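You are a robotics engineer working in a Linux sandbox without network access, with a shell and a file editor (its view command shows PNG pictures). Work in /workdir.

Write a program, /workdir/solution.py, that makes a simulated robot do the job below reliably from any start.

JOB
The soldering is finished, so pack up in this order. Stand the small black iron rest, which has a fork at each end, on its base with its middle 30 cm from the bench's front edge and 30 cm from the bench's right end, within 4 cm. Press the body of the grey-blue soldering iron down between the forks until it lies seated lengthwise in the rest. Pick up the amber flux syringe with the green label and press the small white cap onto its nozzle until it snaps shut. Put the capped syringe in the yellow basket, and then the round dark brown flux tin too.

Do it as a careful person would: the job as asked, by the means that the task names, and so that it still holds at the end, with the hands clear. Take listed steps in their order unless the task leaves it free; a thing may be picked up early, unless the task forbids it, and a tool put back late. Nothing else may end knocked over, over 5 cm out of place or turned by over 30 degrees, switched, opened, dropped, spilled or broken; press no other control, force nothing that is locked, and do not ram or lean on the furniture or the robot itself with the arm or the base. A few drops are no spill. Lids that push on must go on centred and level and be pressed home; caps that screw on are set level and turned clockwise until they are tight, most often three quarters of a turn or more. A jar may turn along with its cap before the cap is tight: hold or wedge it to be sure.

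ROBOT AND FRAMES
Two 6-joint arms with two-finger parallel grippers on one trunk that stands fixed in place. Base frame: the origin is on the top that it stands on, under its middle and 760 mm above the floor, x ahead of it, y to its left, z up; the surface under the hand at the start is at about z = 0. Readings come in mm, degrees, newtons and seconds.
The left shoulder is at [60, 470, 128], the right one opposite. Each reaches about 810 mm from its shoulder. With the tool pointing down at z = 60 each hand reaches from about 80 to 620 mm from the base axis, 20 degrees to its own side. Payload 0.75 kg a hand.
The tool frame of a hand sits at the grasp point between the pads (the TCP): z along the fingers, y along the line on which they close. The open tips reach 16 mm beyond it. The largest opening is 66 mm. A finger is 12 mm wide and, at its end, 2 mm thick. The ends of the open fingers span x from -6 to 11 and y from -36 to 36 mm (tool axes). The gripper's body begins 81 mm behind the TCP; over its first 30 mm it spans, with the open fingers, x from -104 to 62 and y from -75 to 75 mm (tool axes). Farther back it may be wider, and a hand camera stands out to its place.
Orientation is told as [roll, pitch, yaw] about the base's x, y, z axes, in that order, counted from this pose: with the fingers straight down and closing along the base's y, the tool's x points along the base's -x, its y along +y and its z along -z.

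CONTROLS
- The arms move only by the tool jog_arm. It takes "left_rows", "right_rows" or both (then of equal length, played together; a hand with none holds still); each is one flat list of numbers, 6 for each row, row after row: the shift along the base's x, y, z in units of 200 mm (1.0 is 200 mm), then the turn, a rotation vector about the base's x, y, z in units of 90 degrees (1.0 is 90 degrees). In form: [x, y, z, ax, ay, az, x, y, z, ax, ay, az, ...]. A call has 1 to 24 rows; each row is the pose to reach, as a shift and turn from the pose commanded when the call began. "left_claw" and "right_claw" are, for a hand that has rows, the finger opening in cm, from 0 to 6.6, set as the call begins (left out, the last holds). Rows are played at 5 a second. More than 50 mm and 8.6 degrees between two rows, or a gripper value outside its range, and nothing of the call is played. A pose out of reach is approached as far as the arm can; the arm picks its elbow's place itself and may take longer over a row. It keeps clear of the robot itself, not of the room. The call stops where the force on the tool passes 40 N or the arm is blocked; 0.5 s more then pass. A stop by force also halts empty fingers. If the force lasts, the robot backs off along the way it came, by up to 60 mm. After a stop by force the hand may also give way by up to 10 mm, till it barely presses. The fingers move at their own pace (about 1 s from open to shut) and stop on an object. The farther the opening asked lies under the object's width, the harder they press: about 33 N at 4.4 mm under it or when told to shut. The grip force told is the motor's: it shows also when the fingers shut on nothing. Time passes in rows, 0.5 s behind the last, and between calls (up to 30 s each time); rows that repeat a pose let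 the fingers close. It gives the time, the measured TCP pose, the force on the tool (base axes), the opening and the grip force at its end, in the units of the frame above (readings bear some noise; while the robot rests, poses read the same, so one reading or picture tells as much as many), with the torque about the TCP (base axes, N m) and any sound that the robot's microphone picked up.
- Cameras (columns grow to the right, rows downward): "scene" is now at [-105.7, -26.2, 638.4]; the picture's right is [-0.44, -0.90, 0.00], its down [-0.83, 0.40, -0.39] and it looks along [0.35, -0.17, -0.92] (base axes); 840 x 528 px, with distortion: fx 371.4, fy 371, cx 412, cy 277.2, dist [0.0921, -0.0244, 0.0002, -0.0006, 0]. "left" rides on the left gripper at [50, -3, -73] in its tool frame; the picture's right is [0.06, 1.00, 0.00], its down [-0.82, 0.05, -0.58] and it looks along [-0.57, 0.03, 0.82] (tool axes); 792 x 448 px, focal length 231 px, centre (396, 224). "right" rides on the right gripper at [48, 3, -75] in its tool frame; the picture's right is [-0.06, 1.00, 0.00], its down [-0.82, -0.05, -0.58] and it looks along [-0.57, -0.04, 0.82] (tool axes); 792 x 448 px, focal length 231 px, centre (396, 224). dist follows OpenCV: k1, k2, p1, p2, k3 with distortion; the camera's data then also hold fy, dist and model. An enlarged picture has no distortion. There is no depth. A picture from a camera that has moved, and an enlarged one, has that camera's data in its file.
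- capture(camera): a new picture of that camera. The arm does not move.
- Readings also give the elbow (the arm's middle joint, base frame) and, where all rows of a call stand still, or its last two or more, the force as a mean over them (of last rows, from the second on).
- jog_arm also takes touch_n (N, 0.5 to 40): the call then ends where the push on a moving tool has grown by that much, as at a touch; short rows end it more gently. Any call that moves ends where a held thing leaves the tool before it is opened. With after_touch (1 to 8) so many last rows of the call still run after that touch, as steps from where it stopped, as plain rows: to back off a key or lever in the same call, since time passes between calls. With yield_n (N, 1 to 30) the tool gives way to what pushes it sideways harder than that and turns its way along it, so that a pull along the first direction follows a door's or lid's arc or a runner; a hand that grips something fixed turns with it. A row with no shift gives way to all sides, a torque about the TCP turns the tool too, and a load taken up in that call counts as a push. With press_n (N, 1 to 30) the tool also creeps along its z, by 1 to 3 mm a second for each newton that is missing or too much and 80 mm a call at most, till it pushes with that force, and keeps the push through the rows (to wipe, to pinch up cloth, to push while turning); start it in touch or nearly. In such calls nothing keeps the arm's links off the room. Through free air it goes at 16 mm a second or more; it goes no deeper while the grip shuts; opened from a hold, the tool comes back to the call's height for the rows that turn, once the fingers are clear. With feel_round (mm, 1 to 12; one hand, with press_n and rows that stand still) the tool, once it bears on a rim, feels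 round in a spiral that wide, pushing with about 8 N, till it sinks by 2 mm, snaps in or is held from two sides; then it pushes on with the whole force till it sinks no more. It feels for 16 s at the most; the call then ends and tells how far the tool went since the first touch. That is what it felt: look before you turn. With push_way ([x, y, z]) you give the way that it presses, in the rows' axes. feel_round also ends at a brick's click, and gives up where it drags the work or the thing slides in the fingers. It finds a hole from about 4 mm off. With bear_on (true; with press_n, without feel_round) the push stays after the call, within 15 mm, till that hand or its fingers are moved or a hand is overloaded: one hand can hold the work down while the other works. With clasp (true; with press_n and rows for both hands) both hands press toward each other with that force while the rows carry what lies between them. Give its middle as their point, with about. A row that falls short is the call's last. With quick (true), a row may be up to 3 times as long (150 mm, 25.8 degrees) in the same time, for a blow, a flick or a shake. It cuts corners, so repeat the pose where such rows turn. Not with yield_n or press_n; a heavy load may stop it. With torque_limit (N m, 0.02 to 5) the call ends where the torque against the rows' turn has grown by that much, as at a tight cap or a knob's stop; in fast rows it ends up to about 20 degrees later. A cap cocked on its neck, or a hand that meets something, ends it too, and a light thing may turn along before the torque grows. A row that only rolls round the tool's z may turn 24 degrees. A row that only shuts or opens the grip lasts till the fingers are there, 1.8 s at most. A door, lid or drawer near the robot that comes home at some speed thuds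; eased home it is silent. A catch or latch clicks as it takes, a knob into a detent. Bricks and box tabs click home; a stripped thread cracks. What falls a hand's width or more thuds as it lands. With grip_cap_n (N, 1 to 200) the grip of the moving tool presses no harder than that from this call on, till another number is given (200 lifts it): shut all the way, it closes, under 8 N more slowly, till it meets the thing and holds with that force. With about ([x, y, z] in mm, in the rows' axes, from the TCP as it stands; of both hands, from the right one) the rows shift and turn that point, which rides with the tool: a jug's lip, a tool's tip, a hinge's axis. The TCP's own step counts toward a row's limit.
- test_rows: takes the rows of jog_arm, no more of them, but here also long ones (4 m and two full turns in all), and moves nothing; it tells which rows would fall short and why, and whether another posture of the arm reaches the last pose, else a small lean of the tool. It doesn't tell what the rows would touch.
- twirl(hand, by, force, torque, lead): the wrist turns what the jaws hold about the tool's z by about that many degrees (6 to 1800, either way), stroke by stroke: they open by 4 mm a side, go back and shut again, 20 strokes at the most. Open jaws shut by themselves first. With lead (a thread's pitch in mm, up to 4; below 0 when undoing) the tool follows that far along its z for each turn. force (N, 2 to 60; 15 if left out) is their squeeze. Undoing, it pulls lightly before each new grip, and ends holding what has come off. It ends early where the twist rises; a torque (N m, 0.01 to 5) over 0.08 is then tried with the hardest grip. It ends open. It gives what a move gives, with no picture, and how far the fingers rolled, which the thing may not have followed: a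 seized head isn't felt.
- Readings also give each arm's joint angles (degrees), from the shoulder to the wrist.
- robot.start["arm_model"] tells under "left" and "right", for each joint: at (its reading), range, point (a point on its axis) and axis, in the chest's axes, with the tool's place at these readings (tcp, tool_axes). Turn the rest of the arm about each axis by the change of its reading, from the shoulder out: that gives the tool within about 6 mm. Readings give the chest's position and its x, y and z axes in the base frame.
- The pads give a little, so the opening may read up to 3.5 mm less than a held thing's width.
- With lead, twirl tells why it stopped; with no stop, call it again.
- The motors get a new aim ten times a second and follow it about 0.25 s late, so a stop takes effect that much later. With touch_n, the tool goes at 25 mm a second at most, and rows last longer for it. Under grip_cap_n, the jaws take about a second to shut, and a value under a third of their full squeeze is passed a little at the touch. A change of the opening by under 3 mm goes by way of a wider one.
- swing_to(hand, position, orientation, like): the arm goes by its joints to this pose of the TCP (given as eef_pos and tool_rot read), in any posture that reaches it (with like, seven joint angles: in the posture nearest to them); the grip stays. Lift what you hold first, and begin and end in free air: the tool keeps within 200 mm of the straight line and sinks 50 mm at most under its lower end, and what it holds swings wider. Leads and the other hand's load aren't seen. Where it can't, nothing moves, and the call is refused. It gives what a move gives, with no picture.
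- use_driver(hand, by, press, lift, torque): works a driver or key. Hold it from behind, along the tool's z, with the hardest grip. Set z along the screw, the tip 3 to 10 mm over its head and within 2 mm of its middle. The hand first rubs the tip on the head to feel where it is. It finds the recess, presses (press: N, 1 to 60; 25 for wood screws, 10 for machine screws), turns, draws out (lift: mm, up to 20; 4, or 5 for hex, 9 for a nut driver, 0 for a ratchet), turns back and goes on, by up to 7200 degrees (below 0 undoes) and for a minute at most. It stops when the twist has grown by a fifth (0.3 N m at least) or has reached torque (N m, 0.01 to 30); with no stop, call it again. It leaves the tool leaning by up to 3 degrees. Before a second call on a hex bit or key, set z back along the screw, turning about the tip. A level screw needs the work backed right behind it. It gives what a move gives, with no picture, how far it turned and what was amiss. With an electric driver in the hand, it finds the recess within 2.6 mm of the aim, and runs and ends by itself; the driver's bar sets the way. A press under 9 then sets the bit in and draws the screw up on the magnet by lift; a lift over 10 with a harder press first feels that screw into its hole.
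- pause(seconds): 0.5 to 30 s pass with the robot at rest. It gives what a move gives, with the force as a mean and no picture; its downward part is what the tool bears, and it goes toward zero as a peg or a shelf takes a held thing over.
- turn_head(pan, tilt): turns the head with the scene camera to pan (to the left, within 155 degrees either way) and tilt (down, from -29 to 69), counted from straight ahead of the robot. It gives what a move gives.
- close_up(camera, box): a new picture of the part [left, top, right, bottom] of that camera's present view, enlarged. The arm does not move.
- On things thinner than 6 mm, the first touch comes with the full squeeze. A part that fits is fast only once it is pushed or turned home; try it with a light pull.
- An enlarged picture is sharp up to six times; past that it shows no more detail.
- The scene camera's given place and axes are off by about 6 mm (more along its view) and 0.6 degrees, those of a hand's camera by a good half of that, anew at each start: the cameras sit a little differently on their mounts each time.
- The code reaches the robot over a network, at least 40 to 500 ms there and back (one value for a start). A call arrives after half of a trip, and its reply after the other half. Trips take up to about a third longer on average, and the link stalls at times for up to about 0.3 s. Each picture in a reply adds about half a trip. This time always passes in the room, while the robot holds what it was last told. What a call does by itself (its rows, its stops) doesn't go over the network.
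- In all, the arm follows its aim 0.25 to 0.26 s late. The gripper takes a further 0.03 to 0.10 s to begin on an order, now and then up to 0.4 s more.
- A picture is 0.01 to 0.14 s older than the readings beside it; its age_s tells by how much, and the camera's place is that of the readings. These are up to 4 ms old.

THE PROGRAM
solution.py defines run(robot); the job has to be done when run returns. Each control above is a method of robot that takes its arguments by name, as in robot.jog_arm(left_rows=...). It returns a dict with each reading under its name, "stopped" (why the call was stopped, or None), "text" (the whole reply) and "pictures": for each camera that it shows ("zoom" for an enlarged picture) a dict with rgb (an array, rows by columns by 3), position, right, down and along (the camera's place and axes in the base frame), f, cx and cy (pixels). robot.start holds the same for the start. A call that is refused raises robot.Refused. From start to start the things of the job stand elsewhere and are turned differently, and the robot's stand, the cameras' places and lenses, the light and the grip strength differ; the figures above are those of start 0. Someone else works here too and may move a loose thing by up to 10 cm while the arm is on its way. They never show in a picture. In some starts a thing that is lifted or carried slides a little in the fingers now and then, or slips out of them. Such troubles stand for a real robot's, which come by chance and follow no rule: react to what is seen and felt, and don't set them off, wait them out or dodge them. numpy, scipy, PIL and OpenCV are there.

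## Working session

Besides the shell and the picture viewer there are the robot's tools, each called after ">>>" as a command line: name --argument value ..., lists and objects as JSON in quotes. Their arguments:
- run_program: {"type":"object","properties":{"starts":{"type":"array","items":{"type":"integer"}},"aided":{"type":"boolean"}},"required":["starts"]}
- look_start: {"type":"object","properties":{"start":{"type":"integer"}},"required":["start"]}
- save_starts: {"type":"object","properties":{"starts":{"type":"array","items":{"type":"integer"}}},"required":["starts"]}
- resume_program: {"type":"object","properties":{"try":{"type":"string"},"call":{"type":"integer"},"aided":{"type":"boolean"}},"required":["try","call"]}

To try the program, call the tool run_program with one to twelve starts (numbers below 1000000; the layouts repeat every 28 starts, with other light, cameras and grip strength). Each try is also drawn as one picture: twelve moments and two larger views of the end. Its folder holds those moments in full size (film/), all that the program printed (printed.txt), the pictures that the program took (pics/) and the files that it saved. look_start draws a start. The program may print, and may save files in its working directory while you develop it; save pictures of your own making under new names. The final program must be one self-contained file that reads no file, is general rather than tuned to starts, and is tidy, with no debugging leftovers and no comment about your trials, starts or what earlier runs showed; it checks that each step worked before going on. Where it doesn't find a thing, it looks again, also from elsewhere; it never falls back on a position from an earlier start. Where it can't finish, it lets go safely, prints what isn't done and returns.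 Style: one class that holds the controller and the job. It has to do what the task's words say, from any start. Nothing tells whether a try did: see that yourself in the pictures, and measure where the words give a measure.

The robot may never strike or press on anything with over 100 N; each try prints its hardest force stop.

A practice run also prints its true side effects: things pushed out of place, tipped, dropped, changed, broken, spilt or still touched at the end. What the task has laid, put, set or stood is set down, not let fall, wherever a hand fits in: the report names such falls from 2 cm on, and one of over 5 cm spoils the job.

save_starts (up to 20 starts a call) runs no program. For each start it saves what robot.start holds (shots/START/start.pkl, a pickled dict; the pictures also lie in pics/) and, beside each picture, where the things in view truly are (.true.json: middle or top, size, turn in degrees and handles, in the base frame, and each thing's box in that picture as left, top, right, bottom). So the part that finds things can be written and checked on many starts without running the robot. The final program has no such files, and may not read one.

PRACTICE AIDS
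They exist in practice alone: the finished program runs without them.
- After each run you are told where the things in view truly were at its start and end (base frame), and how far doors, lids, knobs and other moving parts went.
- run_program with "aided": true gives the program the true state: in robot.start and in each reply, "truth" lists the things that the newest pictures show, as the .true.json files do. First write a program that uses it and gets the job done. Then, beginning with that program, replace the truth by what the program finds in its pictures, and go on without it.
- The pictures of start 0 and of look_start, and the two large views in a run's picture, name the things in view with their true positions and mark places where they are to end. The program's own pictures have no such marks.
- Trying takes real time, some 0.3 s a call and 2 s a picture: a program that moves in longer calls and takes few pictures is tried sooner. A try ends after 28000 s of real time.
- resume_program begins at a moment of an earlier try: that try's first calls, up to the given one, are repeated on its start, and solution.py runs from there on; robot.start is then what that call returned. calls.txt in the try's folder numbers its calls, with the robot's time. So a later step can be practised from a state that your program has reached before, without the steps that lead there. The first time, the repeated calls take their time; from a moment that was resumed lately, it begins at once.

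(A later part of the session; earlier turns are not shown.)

```bash
cd /workdir && cat src/p3.py src/p4.py
```

```text
    # ------------------------------------------------------------------ finding things

    def likeness(self, view, height, colour):
        """How much every second cell of the map, raised to a height, has a colour: from 0 to 1."""
        cells, hands = self.cells[::2, ::2], self.scenery(*self.places)
        rgb, shown = self.from_above(view, cells, hands)
        wood = self.usual_tones(rgb, self.wood[::2, ::2] & shown)
        rgb, shown = self.from_above(view, cells + (0, 0, height), hands)
        usual, tolerance = COLOURS[colour]
        off = (self.tones(self.blur(rgb, 1.2)) - wood - usual) / tolerance
        return (shown / (1 + np.square(np.square(off)).sum(-1))).astype(np.float32)

    def candidates(self, name, view):
        """Up to five poses on the bench at which the view has the colours of a thing, each with a score."""
        middle, top, radius, least, patches = LOOKS[name]
        cells = self.cells[::2, ::2]
        reach = int(max(np.hypot(high, half) for _, _, high, half in patches) / 2) + 8
        offsets = 2.0 * np.moveaxis(np.mgrid[-reach:reach + 1, -reach:reach + 1, :1], 0, -1)[:, :, 0]
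        yaws = np.arange(0, 360, 360 if name in ROUND else 7.5)
        scores = np.zeros((len(yaws), *cells.shape[:2]), np.float32)
        for colour, low, high, half in patches:
            likeness = self.likeness(view, top, colour)
            for score, yaw in zip(scores, yaws):
                x, y, _ = np.moveaxis(self.apply(self.frame(turn=(0, 0, -yaw)), offsets), -1, 0)
                beyond = norm((np.array([low - x, x - high, abs(y) - half]) + radius).clip(0), axis=0) - radius
                patch, border = abs(beyond + 7) <= 7, abs(beyond - 8) < 5
                score += cv2.filter2D(likeness, -1, patch / patch.sum() - border / border.sum()) / len(patches)
        scores *= (self.apply(inv(self.corner), cells)[..., :2] > 0).all(-1)
        if name == 'cap':
            scores *= self.blur(self.wood[::2, ::2], 12) > 0.25
        found = []
        for _ in range(5):
            turn, i, j = np.unravel_index(scores.argmax(), scores.shape)
            if scores[turn, i, j] > least:
                found.append((self.frame(cells[i, j] + (0, 0, middle), (0, 0, yaws[turn])), scores[turn, i, j]))
            scores[:, norm(cells - cells[i, j], axis=-1) < 1.5 * reach] = 0
        return found

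    def measure(self, name, pose, views, doubt):
        """Fit a thing that lies on the bench, its place known to 'doubt' mm."""
        spread = (doubt, doubt, 0, 0, 0, 0 if name in ROUND else doubt)
        return self.fit(self.shapes[name], pose, views, spread, self.scenery(name))

    def enlarge(self, view, name, pose):
        size = max(norm(part['points'], axis=1).max() for part in self.shapes[name])
        return self.close_up(view, pose[:3, 3], size + 10)

    def spot(self, name, view):
        """Say if a new view shows a thing on the bench, and note its place."""
        fits = [(*self.measure(name, pose @ self.frame(turn=(0, 0, flip)), [view], 4), score)
                for pose, score in self.candidates(name, view) for flip in (0, 180)
                if all(self.gap(place, parts, pose[None, :3, 3]) > 2 for place, parts in self.scenery(name))]
        if not fits:
            return False
        pose = max(fits, key=lambda found: found[1] + found[2])[0]
        detail = self.enlarge(view, name, pose)
        pose, quality = self.best(self.measure(name, pose @ self.frame(turn=(0, 0, flip)), [detail], 3) for flip in (0, 180))
        if quality > 0.45:
            self.places[name] = pose
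        return quality > 0.45

    def find(self, name):
        return any(self.spot(name, self.look_round(*head)) for head in SEARCH_VIEWS)

    def seek(self, name):
        """Look from the hands for a thing that the head has not found."""
        for hand, x in product(SIDE, (100, 300)):
            if name not in self.places:
                self.travel(hand, self.pointing_down((x, -170 * SIDE[hand], 180), 180 + 60 * SIDE[hand]))
                self.spot(name, self.look(hand))
                self.park(hand)
        self.require(name in self.places, f'the {name} cannot be found')

    def confirm(self, name):
        """Say if the head camera sees a thing where it is believed to be, and measure it anew."""
        detail = self.enlarge(self.look_round(*SEARCH_VIEWS[0]), name, self.places[name])
        self.places[name], quality = self.measure(name, self.places[name], [detail], 3)
        return quality > 0.45

    def find_corner(self):
        """The pose of the bench's front right corner, with x leading away from the front edge."""
        wood = self.cells[cv2.morphologyEx(self.wood.astype(np.uint8), cv2.MORPH_OPEN, np.ones((15, 15))) > 0]
        marks, yaws = np.arange(-900, 900, 3), np.arange(-20, 20.1, 0.5)

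        def profile(yaw):
            return np.histogram(wood @ self.frame(turn=(0, 0, yaw))[:3, 0], marks)[0] / 3

        rises = np.array([counts[2:] - counts[:-2] for counts in map(profile, yaws)])
        turn, front = np.unravel_index(rises.argmax(), rises.shape)
        end = np.argmax(profile(yaws[turn] + 90) > 60)
        return self.frame(turn=(0, 0, yaws[turn])) @ self.frame((marks[front + 1], marks[end] - 2, 0))

    def map_pile(self, views):
        """Points, in the basket's frame, on whatever all views show to lie across its rim."""
        level, cells = RIM_HEIGHT + 6, self.apply(inv(self.places['basket']), self.cells[::2, ::2])
        beyond = self.outside(self.shapes['basket'][-1], cells + (0, 0, RIM_HEIGHT))
        pile = beyond < 45
        for view in views:
            rgb, shown = self.from_above(view, self.cells[::2, ::2] + (0, 0, level), self.scenery(*self.places))
            yellowness = (rgb[..., :2].min(-1) - rgb[..., 2]) * shown
            bench = (self.likeness(view, level, 'wood') + self.likeness(view, level, 'white') > 0.4) & (beyond > 1)
            blocked = (yellowness < 0.5 * np.percentile(yellowness[beyond < 1], 90)) & ~bench & shown & (beyond < 45)
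            labels = cv2.connectedComponents(blocked.astype(np.uint8))[1]
            large = blocked & (np.bincount(labels.ravel())[labels] > 60)
            pile &= ~shown | (cv2.morphologyEx(large.astype(np.uint8), cv2.MORPH_CLOSE, np.ones((5, 5))) > 0)
        broad = cv2.morphologyEx(pile.astype(np.uint8), cv2.MORPH_OPEN, np.ones((15, 15))) > 0
        return np.vstack([cells[pile] + (0, 0, RIM_HEIGHT), cells[pile] + (0, 0, (RIM_HEIGHT + PILE_HEIGHT) / 2),
                          cells[broad] + (0, 0, PILE_HEIGHT)])

    def map_bare(self):
        """The cells of the bench that hold nothing, or just the things of the job."""
        view = self.look_round(*SEARCH_VIEWS[0])
        things = [(pose, self.shapes[name]) for name, pose in self.places.items() if name in WIDTH]
        covered = self.from_above(view, self.cells)[1] & ~self.from_above(view, self.cells, things)[1]
        bare = cv2.morphologyEx((self.wood | covered).astype(np.uint8), cv2.MORPH_CLOSE, np.ones((15, 15)))
        return bare * (self.apply(inv(self.corner), self.cells)[..., :2] > 20).all(-1)

    def spots(self, radius, near):
        """Points with that much bare bench round them, those near a pose first."""
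        spots = self.cells[::25, ::25][cv2.distanceTransform(self.bare, cv2.DIST_L2, 3)[::25, ::25] > radius]
        return spots[norm(spots - near[:3, 3], axis=1).argsort()]

    # ------------------------------------------------------------------ planning

    def obstacles(self, *skip):
        """Points on everything but for the things and hands to skip, and on a fence that keeps the arms before the mast."""
        items = [(np.eye(4), self.shapes['fence']), *self.scenery(*skip)]
        for hand in (hand for hand in SIDE if hand not in skip):
            items += zip(self.links(hand, self.solve(hand, self.pose(hand))), (self.shapes['forearm'], self.shapes['wrist']))
        return np.vstack([self.apply(self.places['basket'], self.pile), *(self.apply(pose, self.skin(parts)) for pose, parts in items)])

    def hand_shape(self, opening, loads):
        held = [part for name, pose in loads.items() for part in self.moved(pose, self.shapes[name])]
        return [*self.fingers(opening), *self.shapes['wrist'], *held]

    def lowest(self, pose, parts):
        return min(self.apply(pose, part['points'])[:, 2].min() for part in parts)

    def clearance(self, hand, pose, parts, obstacles):
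        """The room that the forearm and the hand, made of these parts, have at a pose."""
        forearm = self.links(hand, self.solve(hand, pose))[0]
        return min(self.lowest(pose, self.shapes['wrist']), self.gap(pose, parts, obstacles),
                   self.gap(forearm, self.shapes['forearm'], obstacles))

    def easiest(self, options, least=0.1, ample=SAFE_GAP):
        """The choice that leaves joints and hands the most room, early ones preferred; None if none has the least share.

        Each option is a choice and its stations; a station is what clearance() takes.
        """
        best = None
        for choice, stations in options:
            ease = 1
            for hand, pose, *_ in stations:
                if ease > least:
                    ease = min(ease, self.joint_room(hand, pose))
            for station in stations:
                if ease > least:
                    ease = min(ease, self.clearance(*station) / ample)
            if ease > least:
                best, least = choice, ease + 0.1
            if least >= 1:
                break
        return best

    def nearest_first(self, options):
        """Options in the order of how high their first two stations are, and how far the joints have to turn for them."""
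        joints = {hand: self.solve(hand, self.pose(hand)) for hand in SIDE}
        return sorted(options, key=lambda option: sum(norm(self.solve(hand, pose) - joints[hand]) + 0.6 * pose[2, 3]
                                                      for hand, pose, *_ in option[1][:2]))

    @staticmethod
    def eased(count):
        """Shares of a way that takes 'count' steps at full pace, with a gentle start and end."""
        paces = np.convolve(np.ones(int(count) + 1), (1, 1, 1, 0.3))
        return np.cumsum(paces) / paces.sum()

    def arc(self, hand, start, end):
        """Poses close together on the way from one set of joint angles to another."""
        poses = [self.links(hand, joints)[1] for joints in np.linspace(start, end, 11)]
        steps = np.array([self.step_to(*pair) for pair in zip(poses, poses[1:])])
        count = 10 * max(norm(steps[:, :3], axis=1).max() / 28, norm(steps[:, 3:], axis=1).max() / 6.5)
        return [self.links(hand, start + share * (end - start))[1] for share in self.eased(count)]

    def detours(self, hand, start, end):
        """Ways between two poses, as sets of joint angles: direct, then up and inward, then also through chance points."""
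        low, high = JOINT_LOW + self.joint_error[hand], JOINT_HIGH + self.joint_error[hand]

        def way(lift, pull):
            corners = []
            for pose in (start, end):
                inward = (SHOULDER[hand] - pose[:3, 3])[:2]
                rise = max(0, min(start[2, 3], end[2, 3]) + lift - pose[2, 3])
                corners.append(self.solve(hand, self.frame((*inward * pull / norm(inward), rise)) @ pose).clip(low, high))
            return np.array([self.solve(hand, start), *corners, self.solve(hand, end)])

        ways = [way(*pair) for pair in sorted(product(range(0, 226, 25), (0, 50, 100, 160)), key=sum)]
        yield from ways
        for joints in ways[:20] * 20:
            yield np.insert(joints, 2, self.random.normal(joints[1:3].mean(0), (12, 12, 15, 30, 25, 30)).clip(low, high), axis=0)

    def route(self, hand, end, parts):
        """The first clear way to a pose, as legs of poses; it may come close to things only near its ends."""
        start, obstacles = self.pose(hand), self.obstacles(hand)

        def room(pose):
            return min(self.clearance(hand, pose, parts, obstacles), self.lowest(pose, parts))

        def spare(pose):
            return room(pose) - min(1.3 * SAFE_GAP, *(gap - 2 + 0.15 * norm(pose[:3, 3] - point) for point, gap in ends))

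        ends, best, best_spare = [(pose[:3, 3], room(pose)) for pose in (start, end)], None, -SAFE_GAP
        for way in self.detours(hand, start, end):
            legs = [self.arc(hand, *pair) for pair in zip(way, way[1:]) if not np.allclose(*pair, atol=0.05)]
            least = 0
            for pose in (pose for leg in legs for pose in leg):
                if least > best_spare:
                    least = min(least, spare(pose))
            if least > best_spare:
                best, best_spare = legs, least + 3
            if best_spare >= 0:
                break
        self.require(best is not None, f'the {hand} hand has no clear way')
        return best

    # ------------------------------------------------------------------ moving

    def drive(self, hand, aims, **options):
        """Command sets of joint angles that lie close together, and wait for the arm."""
        last = self.joints(hand) + self.lead[hand]
        for first in range(0, len(aims), 21):
            start, *ends = (self.links(hand, joints)[1] @ self.frame(-TCP_TO_TIPS) for joints in (last, *aims[first:first + 21]))
            rows = np.array([self.step_to(start, end) for end in (*ends, ends[-1], ends[-1])]) / (200, 200, 200, 90, 90, 90)
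            stopped = self.call('jog_arm', **{f'{hand}_rows': rows.ravel().tolist()}, **options)['stopped']
            self.lead[hand] = np.zeros(6)
            self.require(not stopped, f'the {hand} arm was stopped: {stopped}')
            last = aims[first:first + 21][-1]
        self.lead[hand] = last - self.joints(hand)

    @staticmethod
    def dead_band(joints):
        """The least and the greatest lead of each joint's command at which friction holds the joint still."""
        shoulder, forearm = np.radians(np.cumsum(joints[1:3]))
        reach = (UPPER_ARM @ (np.cos(shoulder), 0, np.sin(shoulder)) + FOREARM * np.sin(forearm)) / 1000
        sag = np.array([0, 1.25 - 4.3 * reach, 0.1 - 1.4 * reach, 0, 0, 0])
        friction = np.array([0.1, 0.25 + 1.9 * reach, 0.42, 0.22, 0.26, 0.05])
        return sag - friction, sag + friction

    def follow(self, hand, poses):
        """Move through poses that lie close together, leading each joint by its sag and friction."""
        path = np.array([self.solve(hand, pose) for pose in (self.pose(hand), *poses)])
        path += self.joints(hand) - path[0]
        leads = [np.clip(self.lead[hand], *self.dead_band(path[0]))]
        for before, joints in zip(path, path[1:]):
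            leads.append(np.clip(leads[-1] + 12 * (joints - before), *self.dead_band(joints)))
        self.lead[hand] = leads[0]
        self.drive(hand, path[1:] + leads[1:])
        self.lead[hand] = np.where(np.ptp(path, axis=0) > 0.5, leads[-1], self.lead[hand])

    def slide(self, hand, end, stride=10):
        """Move straight to a pose."""
        start = self.pose(hand)
        step = self.step_to(start, end)
        count = max(norm(step[:3]) / stride, norm(step[3:]) / 4)
        self.follow(hand, [self.stepped(start, share * step) for share in self.eased(count)])

    def settle(self, hand, pose, tolerance=1.0):
        """Move straight to a pose, and make up for what the soft joints leave undone."""
        for _ in range(4):
            error = self.step_to(self.pose(hand), pose)
            if norm(error[:3] / tolerance) < 1 and norm(error[3:]) < 2:
                return
            self.slide(hand, pose)
            self.require(norm(self.step_to(self.pose(hand), pose)[:3]) < 13, f'the {hand} hand is held up')

    def press(self, hand, force):
        """Press straight down on what the hand or its load touches, with about this many newtons, and ease off."""
        joints = self.joints(hand)
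        heights = np.array([self.links(hand, joints + turn)[1][2, 3] for turn in np.eye(7, 6) * 0.1])
        levers = (heights[-1] - heights[:-1]) / np.radians(0.1) / 1000
        start = joints + self.lead[hand]
        self.drive(hand, np.linspace(start, start + force * levers / STIFFNESS, 6)[1:])
        joints = self.joints(hand)
        self.drive(hand, joints + np.linspace(self.lead[hand], np.mean(self.dead_band(joints), axis=0), 4)[1:])

    def feel_round(self, hand, force):
        """Press the load down while feeling for its seat."""
        self.call('jog_arm', **{f'{hand}_rows': [0] * 36}, press_n=force, feel_round=4)
        self.lead[hand] = np.zeros(6)

    def travel(self, hand, pose):
        for leg in self.route(hand, pose, self.hand_shape(self.opening(hand), self.loads[hand])):
            self.follow(hand, leg)

    def set_claw(self, hand, opening):
        self.drive(hand, [self.joints(hand) + self.lead[hand]], **{f'{hand}_claw': min(opening, 66) / 10})

    def park(self, hand):
        """Take a hand to its own side, out of the way of the other and of the head camera."""
        self.travel(hand, self.pointing_down(SHOULDER[hand] + (170, 110 * SIDE[hand], 50), 180 + 33 * SIDE[hand]))

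    @staticmethod
    def require(condition, trouble):
        if not condition:
            raise RuntimeError(trouble)
```

```bash
cd /workdir && cat src/p5.py src/p7.py dev/logger.py dev/full.py dev/d.sh dev/ed.py build.sh
```

```text
    # ------------------------------------------------------------------ picking up and setting down

    def grips(self, name):
        """Hand poses in a thing's own frame that take it off the bench, the upright ones first."""
        yaws = range(0, 360, 15 if name in ROUND else 180)
        return [self.pointing_down(GRIP_POINT[name], yaw, pitch) for pitch in (0, 15, -15) for yaw in yaws]

    def plan(self, hand, name, grips, ways, least=0.1):
        """The best grip and last pose among ways, each of which lists the poses at which a hand takes or leaves a thing."""
        skip = ('rest', 'iron') if name == 'iron' else (name,)
        obstacles, parts = self.obstacles(hand, *skip), self.hand_shape(min(WIDTH[name] + PLAY, 66), {})
        return self.easiest((((grip, way[-1]), [(hand, self.raised(pose @ grip, height), parts, obstacles)
                                                for pose in way for height in (0, HOVER)])
                             for grip in grips for way in ways), least)

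    def remeasure(self, name, view):
        """Measure a thing from close by, and make sure that it is still there."""
        spread = (3, 3, 1 if view['placed'] and name != 'rest' else 4, 0.3, 0.3, 0 if name in ROUND else 2)
        pose, quality = self.fit(self.shapes[name], self.places[name], [view], spread, self.scenery(name))
        self.require(quality > 0.4, f'the {name} is not where it was')
        self.places[name] = pose

    def measure_load(self, name, view):
        """Measure how a thing lies in the hand that took the view; search more widely if it seems to have slid."""
        hand = view['camera']
        pose, parts, screens = self.pose(hand), self.moved(self.loads[hand][name], self.shapes[name]), self.scenery(name)
        spread = np.array((2, 1.5, 1, 0, 0, 0) if name == 'cap' else (3, 1.5, 2, 2, 4, 2))
        seen, quality = self.fit(parts, pose, [view], spread, screens)
        if quality < 0.6:
            guesses = [pose @ self.frame((x, 0, z), (0, turn, 0)) for x, z, turn in product((0, -7, 7), (0, 6), (0, -15, 15))]
            seen, quality = self.best(self.fit(parts, guess, [view], spread, screens) for guess in guesses)
        self.require(quality > 0.3, f'the {name} is not in the {hand} hand as it was')
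        self.loads[hand][name] = inv(pose) @ seen @ self.loads[hand][name]

    def grasp(self, hand, width):
        """Shut the fingers; unless they meet something of about this width, open them again and back off."""
        opening = self.opening(hand)
        self.set_claw(hand, 0)
        if not width - 6 < self.opening(hand) < width + 2:
            self.set_claw(hand, opening)
            self.slide(hand, self.backed(self.pose(hand)))
            self.require(False, f'the {hand} hand missed its grip')

    def pick(self, hand, name, grip):
        self.set_claw(hand, WIDTH[name] + PLAY)
        self.travel(hand, self.raised(self.places[name] @ grip, HOVER))
        self.remeasure(name, self.look(hand))
        self.settle(hand, self.raised(self.places[name] @ grip, 22), 2.5)
        self.remeasure(name, self.look(hand))
        self.settle(hand, self.places[name] @ grip, (2, 2, 0.9))
        self.grasp(hand, WIDTH[name])
        self.loads[hand][name] = inv(self.pose(hand)) @ self.places.pop(name)
        self.slide(hand, self.raised(self.pose(hand), 30))
        self.measure_load(name, self.look(hand))

    def aim(self, hand, name, goal, height=0):
        """The pose at which a hand holds its load that high over a goal."""
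        return self.raised(goal, height) @ inv(self.loads[hand][name])

    def set_down(self, hand, name, goal):
        """Carry a load to a pose on the bench and let it touch there."""
        self.travel(hand, self.aim(hand, name, goal, 25))
        self.measure_load(name, self.look(hand))
        self.settle(hand, self.aim(hand, name, goal, 8), 2)
        self.slide(hand, self.aim(hand, name, goal, -1), 4)
        self.press(hand, 2)

    def let_go(self, hand, name):
        """Open the hand, lift it off its load and see that the load stays."""
        self.places[name] = self.held(hand, name)
        self.loads[hand].clear()
        self.set_claw(hand, WIDTH[name] + PLAY)
        self.slide(hand, self.raised(self.pose(hand), HOVER))
        self.remeasure(name, self.look(hand))

    def lay_aside(self, hand, suits=lambda goal: True):
        """Lay what a hand holds, as flat as its grip allows, on a free spot near by that suits."""
        for name, load in list(self.loads[hand].items()):
            parts, others = self.shapes[name], self.obstacles(*SIDE)
            poses = [self.pointing_down((0, 0, 0), self.heading(self.pose(hand)), pitch) @ load for pitch in range(-30, 41)]
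            lying = min((self.raised(pose, -self.lowest(pose, parts)) for pose in poses), key=lambda pose: pose[2, 3])
            goals = (self.frame(spot, (0, 0, turn)) @ lying for spot in self.spots(40, self.pose(hand)) for turn in (0, -60, 60))
            ways = list(islice(([goal] for goal in goals if self.gap(goal, parts, others) > SAFE_GAP and suits(goal)), 90))
            plan = self.plan(hand, name, [inv(load)], ways)
            self.require(plan, f'there is no room to lay the {name} down')
            self.set_down(hand, name, plan[1])
            self.let_go(hand, name)
            self.park(hand)

    def take(self, name, grips, *goals):
        """Pick a thing up with the right hand; if that is hard to do, the left hand first brings it nearer."""
        if name in self.loads['right']:
            return
        self.lay_aside('right')
        if name in self.loads['left']:
            self.lay_aside('left')
        self.seek(name)
        if not self.loads['left'] and not self.plan('right', name, grips, [[self.places[name]]], 0.5):
            plan = self.plan('left', name, self.grips(name), [[self.places[name]]], 0.4)
            if plan:
                self.pick('left', name, plan[0])
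                self.lay_aside('left', lambda goal: self.plan('right', name, grips, [[goal]], 0.9))
        plan = self.plan('right', name, grips, [[self.places[name], *goals]])
        self.require(plan, f'there is no way to take the {name}')
        self.pick('right', name, plan[0])

    def hand_over(self, name, grips, width):
        """Pass a thing from the right hand to the left, which takes it across that width with one of the grips."""
        giver = self.hand_shape(min(WIDTH[name] + PLAY, 66), {})
        taker, laden = self.hand_shape(width + PLAY, {}), giver + self.moved(self.loads['right'][name], self.shapes[name])
        obstacles = self.obstacles(*SIDE)
        pairs = []
        for grip in grips:
            other = self.loads['right'][name] @ grip
            if self.gap(other, taker, self.skin(giver)) > SAFE_GAP / 2:
                between = np.eye(4)
                between[:3, :3] = Rotation.align_vectors([(0, 0, 1), other[:3, 2]], [(1, 0, 1), (-1, 0, 1)])[0].as_matrix()
                pairs.append((grip, inv(between), inv(between) @ other))

        def options():
            for height, spot, yaw in product((60, 100, 150), self.spots(40, self.frame((150, 0, 0)))[:150:3], range(0, 181, 30)):
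                middle = self.pointing_down(spot + (0, 0, height), yaw)
                for grip, right, left in ((grip, middle @ right, middle @ left) for grip, right, left in pairs):
                    yield (grip, right), [('left', left, taker, obstacles), ('right', right, laden, obstacles),
                                          ('left', self.backed(left), taker, obstacles), ('right', self.backed(right), giver, obstacles)]

        plan = self.easiest(self.nearest_first(options()), ample=20)
        self.require(plan, f'there is no room to hand the {name} over')
        grip, pose = plan
        self.set_claw('left', width + PLAY)
        self.travel('right', pose)
        self.measure_load(name, self.look('right'))
        self.travel('left', self.backed(self.held('right', name) @ grip))
        self.look('left')
        self.settle('left', self.held('right', name) @ grip, 1.5)
        self.grasp('left', width)
        self.loads['left'][name] = inv(self.pose('left')) @ self.held('right', name)
        self.loads['right'].clear()
        self.set_claw('right', WIDTH[name] + PLAY)
        self.slide('right', self.backed(self.pose('right')))
        self.park('right')


def run(robot):
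    PackUp(robot).run()


import pickle, time, traceback
np.set_printoptions(suppress=True, precision=1, linewidth=200)
TRUE = {'rest': 'soldering iron rest', 'iron': 'cordless soldering iron', 'syringe': 'flux syringe', 'tin': 'burnt flux tin', 'basket': 'yellow basket', 'cap': 'syringe cap'}


def show(p):
    return f"{p[:3, 3]} rpy{Rotation.from_matrix(p[:3, :3]).as_euler('xyz', degrees=True)}"


class Dev(PackUp):
    verbose = True

    def __init__(self, robot):
        self.log, self.truth, self.n = [], {}, 0
        super().__init__(robot)
        self.note(robot.start, 'start', {})

    def note(self, r, name, kw):
        for t in r.get('truth') or []:
            self.truth[t['name']] = t
        self.log.append(dict(name=name, kw=kw, state={k: v for k, v in self.state.items() if k not in ('pictures', 'truth', 'arm_model')}, truth=r.get('truth'),
                             pics={c: {k: v for k, v in p.items() if k != 'rgb'} for c, p in (r.get('pictures') or {}).items()},
                             mind=pickle.loads(pickle.dumps({k: getattr(self, k) for k in ('mount', 'joint_error', 'loads', 'places', 'lead', 'capped', 'stowed')}))))

    def say(self, *a):
        print(f'[{self.n} t{self.state["time"]:.0f}]', *a, file=open('dev.txt', 'a'))

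    def call(self, control, **kw):
        self.n += 1
        r = super().call(control, **kw)
        self.note(r, control, kw)
        extra = [l for l in r['text'].split('\n') if l and not l.startswith(('time', 'left_', 'right_', 'chest', 'head', 'left joints', 'right joints'))]
        if control not in ('capture', 'close_up', 'test_rows') and (extra or r['stopped']):
            self.say(control, 'TEXT', extra, r['stopped'])
        return r

    def slide(self, hand, end, *a, **k):
        start = self.pose(hand)
        r = super().slide(hand, end, *a, **k)
        if self.verbose:
            self.say('  slide', hand, self.step_to(start, end)[:3], 'left', self.step_to(self.pose(hand), end), 'F', self.state[hand + '_wrist_force'], k or '')
        return r

    def travel(self, hand, pose, *a, **k):
        super().travel(hand, pose, *a, **k)
        self.say('travel', hand, show(pose), 'q', self.solve(hand, pose).round(), 'left', self.step_to(self.pose(hand), pose))

    def set_claw(self, hand, opening, **k):
        super().set_claw(hand, opening, **k)
        self.say('claw', hand, round(opening), '->', self.opening(hand), self.state[hand + '_grasp_force'], 'at', self.pose(hand)[:3, 3])

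    def register(self, view, doubt):
        before = self.pose(view['camera'])
        super().register(view, doubt); r = view['placed']
        if self.verbose or not r:
            self.say('  register', view['camera'], r, self.step_to(before, self.pose(view['camera'])))
        return r

    def fit(self, parts, pose, views, spread, screens):
        r = super().fit(parts, pose, views, spread, screens)
        name = next((n for n, s in self.shapes.items() if s is parts), '?')
        if views[0]['dist'] is None:
            t = self.truth.get(TRUE.get(name), {})
            self.say('  fit', name, [v['camera'] for v in views], show(r[0]), f'q{r[1]:.2f}', 'moved', self.step_to(pose, r[0]), *(('true', t['centre'], t['yaw'], t['tilt']) if t else ()))
        return r

    def require(self, condition, trouble):
        if not condition:
            self.say('TROUBLE', trouble)
        super().require(condition, trouble)

    def restore(self, run, n):
        log = pickle.load(open(f'/workdir/runs/{run}/log.pkl', 'rb'))
        self.__dict__.update(pickle.load(open(f'/workdir/runs/{run}/maps.pkl', 'rb')))
        self.__dict__.update(log[min(n + 1, len(log) - 1)]['mind'])
        if self.capped:
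            self.shapes['syringe'] += self.moved(self.frame(CAP_SEAT, (0, 90, 0)), self.shapes['cap'])
        self.state = {**log[n]['state'], **self.robot.start}

    def dump(self):
        pickle.dump(self.log, open('log.pkl', 'wb'))
        pickle.dump({k: getattr(self, k) for k in ('grain', 'wood', 'corner', 'bare', 'pile')}, open('maps.pkl', 'wb'))


def run(robot):
    J = Dev(robot)
    try:
        main(J)
    except Exception:
        J.say(traceback.format_exc()); print(traceback.format_exc().split('\n')[-2])
    J.dump()
    J.say('cpu', time.process_time())


def main(J):
    J.run()
#!/bin/sh
# d.sh run from to [grep -v pattern]
awk -F'[][ ]' -v a=$2 -v b=$3 '$2>=a && $2<=b' /workdir/runs/$1/dev.txt | grep -v -E "${4:-zzzz}" | sed -E 's/ +/ /g; s/\[ /[/g; s/\.( |\])/\1/g; s/\.0([], ])/\1/g' | cut -c1-${W:-200}
def sub(f, *pairs):
    s = open(f).read()
    for a, b in pairs:
        assert s.count(a) == 1, (f, a, s.count(a))
        s = s.replace(a, b)
    open(f, 'w').write(s)
def method(f, name, text):
    """replace a whole method (with its decorator) by text"""
    import re
    s = open(f).read()
    m = re.search(r'(    @staticmethod\n)?    def ' + name + r'\(.*?\n(?=\n    (def |@|# -)|\Z|\n\Z|\n\ndef )', s, re.S)
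    assert m, name
    text = text.strip('\n')
    s = s[:m.start()] + (text + '\n' + s[m.end():] if text else s[m.end() + 1:])
    open(f, 'w').write(s)
#!/bin/sh
cd /workdir; cat src/p*.py > dev/sol.py
if [ -n "$1" ]; then cat dev/sol.py dev/logger.py $1 > solution.py; else cp dev/sol.py solution.py; fi
python -m pyflakes solution.py 2>/dev/null | grep -v redefinition; python -m py_compile solution.py
```

```bash
cd /workdir && cat src/p6.py
```

```text
    # ------------------------------------------------------------------ the rest and the iron

    def survey(self):
        """Calibrate the cameras and find the bench and the things on it."""
        self.calibrate_head()
        self.corner = self.find_corner()
        for name in LOOKS:
            self.find(name)
        self.require('basket' in self.places, 'the basket cannot be found')
        bare = self.map_bare()
        self.survey_basket()
        self.calibrate('right')
        self.bare = bare

    def survey_basket(self):
        """Map what lies on the basket, first from the head and then also from the left hand; give both views."""
        top = self.apply(self.places['basket'], (0, 0, PILE_HEIGHT))
        views = [self.close_up(self.look_round(*SEARCH_VIEWS[0]), top, 150)]
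        self.pile = self.map_pile(views)
        self.calibrate('left')
        self.travel('left', self.pointing_down(top + (-20, 110, 70), 105, 20))
        views.append(self.look('left'))
        self.pile = self.map_pile(views)
        self.park('left')
        return views

    def calibrate(self, hand):
        for yaw in (0, 40, -40):
            if not self.joint_error[hand].any():
                self.travel(hand, self.pointing_down(SHOULDER[hand] + (40, 230 * SIDE[hand], 20), yaw - 90 * SIDE[hand]))
                self.calibrate_hand(self.capture(hand))
        self.require(self.joint_error[hand].any(), f'the {hand} camera cannot be calibrated')

    def rest_placed(self):
        return 'rest' in self.places and norm(self.places['rest'][:3, 3] - self.apply(self.corner, REST_GOAL)) < 30

    def seated(self):
        if 'rest' not in self.places or 'iron' not in self.places:
            return False
        iron = inv(self.places['rest']) @ self.places['iron']
        return (abs(self.step_to(self.frame(IRON_SEAT), iron)) < (15, 3.5, 4, 10, 4, 4)).all()

    def place_rest(self):
        """Stand the rest at its place, turned so that the iron in it will keep away from the other things."""
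        self.take('rest', self.grips('rest'))
        others = self.obstacles('rest', 'iron', *SIDE)
        both = self.shapes['rest'] + self.moved(self.frame(IRON_SEAT), self.shapes['iron'])
        goals = [self.frame(self.apply(self.corner, np.add(REST_GOAL, (*shift, 0))), (0, 0, self.heading(self.held('right', 'rest')) + turn))
                 for shift in sorted(product((0, -15, 15), repeat=2), key=norm) for turn in sorted(range(-165, 181, 15), key=abs)]
        goals.sort(key=lambda goal: -self.gap(goal, both, others))
        plan = self.plan('right', 'rest', [inv(self.loads['right']['rest'])], [[goal] for goal in goals])
        self.require(plan, 'there is no room for the rest at its place')
        self.set_down('right', 'rest', plan[1])
        self.let_go('right', 'rest')
        self.require(self.rest_placed(), 'the rest has missed its place')

    def seat_iron(self):
        self.take('iron', self.grips('iron'), self.places['rest'] @ self.frame(IRON_SEAT))

        def over_seat(height):
            return self.aim('right', 'iron', self.places['rest'] @ self.frame(IRON_SEAT), height)

        self.travel('right', over_seat(30))
        for height in (18, 13):
            view = self.look('right')
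            self.measure_load('iron', view)
            self.remeasure('rest', view)
            self.settle('right', over_seat(height))
        self.slide('right', over_seat(-1), 4)
        self.press('right', 14)
        self.require(self.pose('right')[2, 3] < over_seat(4)[2, 3], 'the iron has not gone down between the forks')
        self.let_go('right', 'iron')
        self.require(self.seated(), 'the iron is not seated')

    # ------------------------------------------------------------------ the cap

    def take_syringe(self):
        """Get the syringe into the left hand, near its nozzle and aslant, so that its flange can be set down first."""
        if 'syringe' in self.loads['left']:
            return
        grip = self.pointing_down((22, 0, -4.5), 0, 30)
        self.lay_aside('left')
        if 'syringe' not in self.loads['right']:
            self.park('right')
        if 'syringe' in self.places and self.plan('left', 'syringe', [grip], [[self.places['syringe']]], 0.8):
            self.pick('left', 'syringe', grip)
        else:
            self.take('syringe', self.grips('syringe'))
            self.hand_over('syringe', [self.frame(turn=(roll, 0, 0)) @ grip for roll in (90, -90)], WIDTH['syringe'])

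    def stand_syringe(self):
        """Stand the held syringe where the right hand can come from above; give that hand's yaw for it."""
        grip = inv(self.loads['left']['syringe'])
        holder, capper = self.hand_shape(WIDTH['syringe'], self.loads['left']), self.hand_shape(WIDTH['cap'] + PLAY, {})
        obstacles = self.obstacles(*SIDE)
        cap = self.places.get('cap', self.pose('right'))
        round_cap = np.vstack([obstacles, self.apply(self.frame((*cap[:2, 3], 0)), self.skin([self.disc((0, 15), (90, 65), (250, 65))]))])

        def options():
            for spot, yaw in product(self.spots(20, cap), range(0, 360, 15)):
                goal = self.frame(spot + (0, 0, 43), (0, 0, yaw)) @ self.frame(turn=(0, -90, 0))
                facing = self.heading(goal @ grip @ self.frame(turn=(0, -90, 0)))
                above = self.pointing_down(self.apply(goal, CAP_SEAT), facing)
                yield (goal, facing), [('left', goal @ grip, holder, round_cap), ('right', above, capper, obstacles),
                                    ('left', self.raised(goal @ grip, HOVER), holder, obstacles)]

        plan = self.easiest(self.nearest_first(options()), ample=20)
        self.require(plan, 'there is no room to stand the syringe')
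        self.set_down('left', 'syringe', plan[0])
        return plan[1]

    def nozzle_views(self, hands):
        """Enlarged views of the nozzle, each camera placed so that it agrees with the held syringe."""
        syringe, views = self.held('left', 'syringe'), []
        for hand in hands:
            view = self.close_up(self.look(hand), self.apply(syringe, CAP_SEAT), 32)
            seen, quality = self.fit(self.shapes['syringe'], syringe, [view], (2, 2, 2, 0, 0, 0), self.scenery('syringe'))
            self.require(quality > 0.4, f'the {hand} camera does not see the nozzle')
            views.append({**view, 'pose': syringe @ inv(seen) @ view['pose']})
        return views

    def cap_syringe(self):
        if 'cap' not in self.loads['right']:
            self.seek('cap')
        self.take_syringe()
        yaw = self.stand_syringe()
        self.take('cap', self.grips('cap')[:24])

        def over_nozzle(height):
            seat = self.apply(self.held('left', 'syringe'), CAP_SEAT)
            return self.pointing_down(seat + (0, 0, height), yaw) @ self.frame(-self.loads['right']['cap'][:3, 3])

        self.travel('right', over_nozzle(30))
        self.look('right')
        self.sound = None
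        for _ in range(4):
            self.settle('right', over_nozzle(9), 2)
            cap, quality = self.fit(self.shapes['cap'], self.held('right', 'cap'), self.nozzle_views(SIDE), (2, 2, 2, 0, 0, 0), self.scenery('cap'))
            self.require(quality > 0.4, 'the cap is not seen over the nozzle')
            self.loads['right']['cap'] = inv(self.pose('right')) @ cap
            self.settle('right', over_nozzle(4), 1.2)
            self.slide('right', over_nozzle(-0.5), 3)
            self.feel_round('right', 14)
            self.capped = self.sound == 'snap'
            if self.capped:
                break
        self.require(self.capped, 'the cap has not snapped on')
        self.loads['right'].clear()
        self.shapes['syringe'][5:] = self.moved(self.frame(CAP_SEAT, (0, 90, 0)), self.shapes['cap'])
        self.set_claw('right', WIDTH['cap'] + PLAY)
        self.slide('right', self.raised(self.pose('right'), HOVER))
        self.park('right')

    # ------------------------------------------------------------------ the basket

    def relief(self, way, points, margin):
        """How high balls round the points reach along a way's z axis, on a grid of 2 mm about that axis."""
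        points, relief = self.apply(inv(way), points), np.full((300, 300), -np.inf)
        points = points[norm(points, axis=1) < 290]
        np.maximum.at(relief, tuple(np.round(points[:, :2] / 2 + 150).astype(int).T), points[:, 2])
        reach = margin // 2
        ball = margin ** 2 - 4 * np.square(np.mgrid[-reach:reach + 1, -reach:reach + 1]).sum(0)
        return grey_dilation(relief, footprint=ball >= 0, structure=np.sqrt(ball.clip(0)))

    def deepest(self, name, turns, slants):
        """The turn, the slant and the end pose of the straight way on which the left hand gets its load lowest into the basket."""
        basket, load = self.places['basket'], self.loads['left'][name]
        walls = np.vstack([self.skin(self.shapes['hollow']), self.skin(self.shapes['basket'])])
        walls = walls[(walls[:, 2] < 85) | (self.outside(self.shapes['hollow'][0], walls) > 0.1)]
        walls = self.apply(basket, np.vstack([walls, *(self.apply(pose, self.skin(self.shapes[thing])) for thing, pose in self.stowed.items())]))
        skin = self.skin(self.hand_shape(self.opening('left') + RELEASE, self.loads['left']))
        best = (RIM_HEIGHT, None)
        for slant in slants:
            way = basket @ self.frame(turn=(slant, 0, 0))
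            relief = np.maximum(self.relief(way, walls, WALL_GAP), self.relief(way, self.apply(basket, self.pile), PILE_GAP))
            cells = np.argwhere(relief > -np.inf)
            ends = np.column_stack([2 * (cells - 150), grey_dilation(relief, 9)[tuple(cells.T)]])
            ends = self.apply(self.frame(turn=(slant, 0, 0)), ends)
            cells = cells[(self.outside(self.shapes['hollow'][0], ends) < 0) & (ends[:, 2] < RIM_HEIGHT)]
            for turn in turns if len(cells) else ():
                points = self.apply(inv(way) @ self.frame(basket[:3, 3]) @ turn, skin[self.apply(turn, skin)[:, 2] < PILE_HEIGHT])
                covered = (cells @ (300, 1))[:, None] + np.round(points[:, :2] / 2).astype(int) @ (300, 1)
                spots = self.apply(way, np.column_stack([2 * (cells - 150), (relief.take(covered) - points[:, 2]).max(1)]))
                costs = abs(self.apply(inv(basket), spots + (turn @ load)[:3, 3])) @ (0.12, 0.4, 1)
                pose = self.frame(spots[costs.argmin()]) @ turn
                if costs.min() < best[0] and self.joint_room('left', self.entrance(pose, slant)) > 0.6:
                    best = (costs.min(), (turn, slant, pose))
        self.require(best[1], f'there is no room for the {name} in the basket')
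        return best[1]

    def entrance(self, pose, slant, share=1.0):
        """The pose that lies this share of a slanting way out of the basket."""
        direction = (self.places['basket'] @ self.frame(turn=(slant, 0, 0)))[:3, 2]
        return self.frame(direction * share * PILE_HEIGHT / direction[2]) @ pose

    def stow(self, name):
        """Lower the left hand's load into the basket, keeping off what lies there, and let go."""
        turns = [self.pointing_down((0, 0, 0), yaw, pitch) @ self.frame(turn=(roll, 0, 0))
                 for yaw, pitch, roll in product(range(0, 360, 15), range(-20, 21, 10), (0, -12, 12))]
        middle = self.frame(self.apply(self.places['basket'], (0, 0, RIM_HEIGHT / 2)))
        turn, slant, pose = self.deepest(name, [turn for turn in turns if self.joint_room('left', middle @ turn) > 1], (0, -15, 15, -30, 30))
        self.travel('left', self.entrance(pose, slant))
        view = self.look('left')
        self.measure_load(name, view)
        self.remeasure('basket', view)
        pose = self.deepest(name, [turn], [slant])[2]
        for share in (0.85, 0.35, 0):
            self.settle('left', self.entrance(pose, slant, share), 2.5)
        self.capture('left')
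        self.stowed[name] = inv(self.places['basket']) @ self.held('left', name)
        self.loads['left'].clear()
        self.set_claw('left', self.opening('left') + RELEASE)
        self.capture('left')
        self.slide('left', self.entrance(pose, slant))
        self.set_claw('left', 66)
        self.park('left')

    def stow_syringe(self):
        """Stow the syringe, and measure how it has come to lie."""
        self.take_syringe()
        self.stow('syringe')
        basket, left_at, views = self.places['basket'], self.stowed['syringe'], self.survey_basket()
        flange = basket @ self.frame((*self.apply(left_at, (-43, 0, 0))[:2], 14), (0, 0, self.heading(left_at)))
        guesses = [flange @ self.frame(turn=(0, 0, turn)) @ self.frame(turn=(0, -rise, 0)) @ self.frame((43, 0, 0))
                   for turn, rise in product(range(-60, 61, 15), (8, 22, 36, 50))]
        pose, _ = self.best(self.fit(self.shapes['syringe'], guess, views, (4, 4, 3, 0, 5, 5), ()) for guess in guesses)
        self.stowed['syringe'] = inv(basket) @ pose

    def stow_tin(self):
        """Stow the tin pinched like a coin; fingers that span its diameter do not fit into the basket."""
        if 'tin' not in self.loads['left'] or self.opening('left') > 2 * TIN_THICKNESS:
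            self.take('tin', self.grips('tin'))
            self.hand_over('tin', [self.frame(turn=(0, 0, self.heading(inv(self.loads['right']['tin'])) + yaw))
                                   @ self.frame((13, 0, 0), (0, -90, 0)) @ self.frame(turn=(0, 0, roll))
                                   for yaw in (0, 180) for roll in (90, -90)], TIN_THICKNESS)
        self.stow('tin')

    # ------------------------------------------------------------------ the job as a whole

    def withdraw(self):
        """Note which loads are lost, and take the hands out of the way."""
        for hand in SIDE:
            for name in list(self.loads[hand]) if self.opening(hand) < 4 else ():
                pose = inv(self.places['basket']) @ self.held(hand, name)
                if self.outside(self.shapes['hollow'][0], np.r_[pose[:2, 3], RIM_HEIGHT]) < 0:
                    self.stowed[name] = pose
                self.loads[hand].clear()
            if self.pose(hand)[2, 3] < PILE_HEIGHT:
                self.slide(hand, self.raised(self.pose(hand), 30))
            self.park(hand)

    def look_again(self):
        """Find anew whatever is not held; a thing that turns up on the bench is no longer stowed or capped."""
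        self.withdraw()
        basket = self.places['basket']
        if self.find('basket') and abs(self.heading(inv(basket) @ self.places['basket'])) > 90:
            self.places['basket'] = self.places['basket'] @ self.frame(turn=(0, 0, 180))
        settled = {'rest', 'iron'} if self.seated() and self.confirm('rest') and self.confirm('iron') else set()
        names = [name for name in LOOKS if name not in settled.union({'basket'}, *self.loads.values())]
        for name in names:
            self.places.pop(name, None)
        for name in filter(self.find, names):
            self.stowed.pop(name, None)
        if 'cap' in self.places:
            self.capped = False
            del self.shapes['syringe'][5:]

    def give_up(self):
        for action in (self.withdraw, partial(self.lay_aside, 'right'), partial(self.lay_aside, 'left')):
            try:
                action()
            except (RuntimeError, self.robot.Refused) as trouble:
                print(f'Trouble while letting go: {trouble}')

    def run(self):
        """Do the steps in order; after any trouble, and at the end, look again and take up what is not done."""
        steps = (('placing the rest', self.place_rest, self.rest_placed),
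                 ('seating the iron', self.seat_iron, self.seated),
                 ('capping the syringe', self.cap_syringe, lambda: self.capped),
                 ('stowing the syringe', self.stow_syringe, lambda: 'syringe' in self.stowed),
                 ('stowing the tin', self.stow_tin, lambda: 'tin' in self.stowed))
        for _ in range(ROUNDS):
            try:
                if self.bare is None:
                    self.survey()
                else:
                    self.look_again()
                if all(done() for _, _, done in steps):
                    return
                for _, step, done in steps:
                    if not done():
                        step()
            except (RuntimeError, self.robot.Refused) as trouble:
                print(f'Looking again, because {trouble}')
        if self.bare is not None:
            self.give_up()
        print('Not done:', ', '.join(words for words, _, done in steps if not done()) or 'the last check')
```

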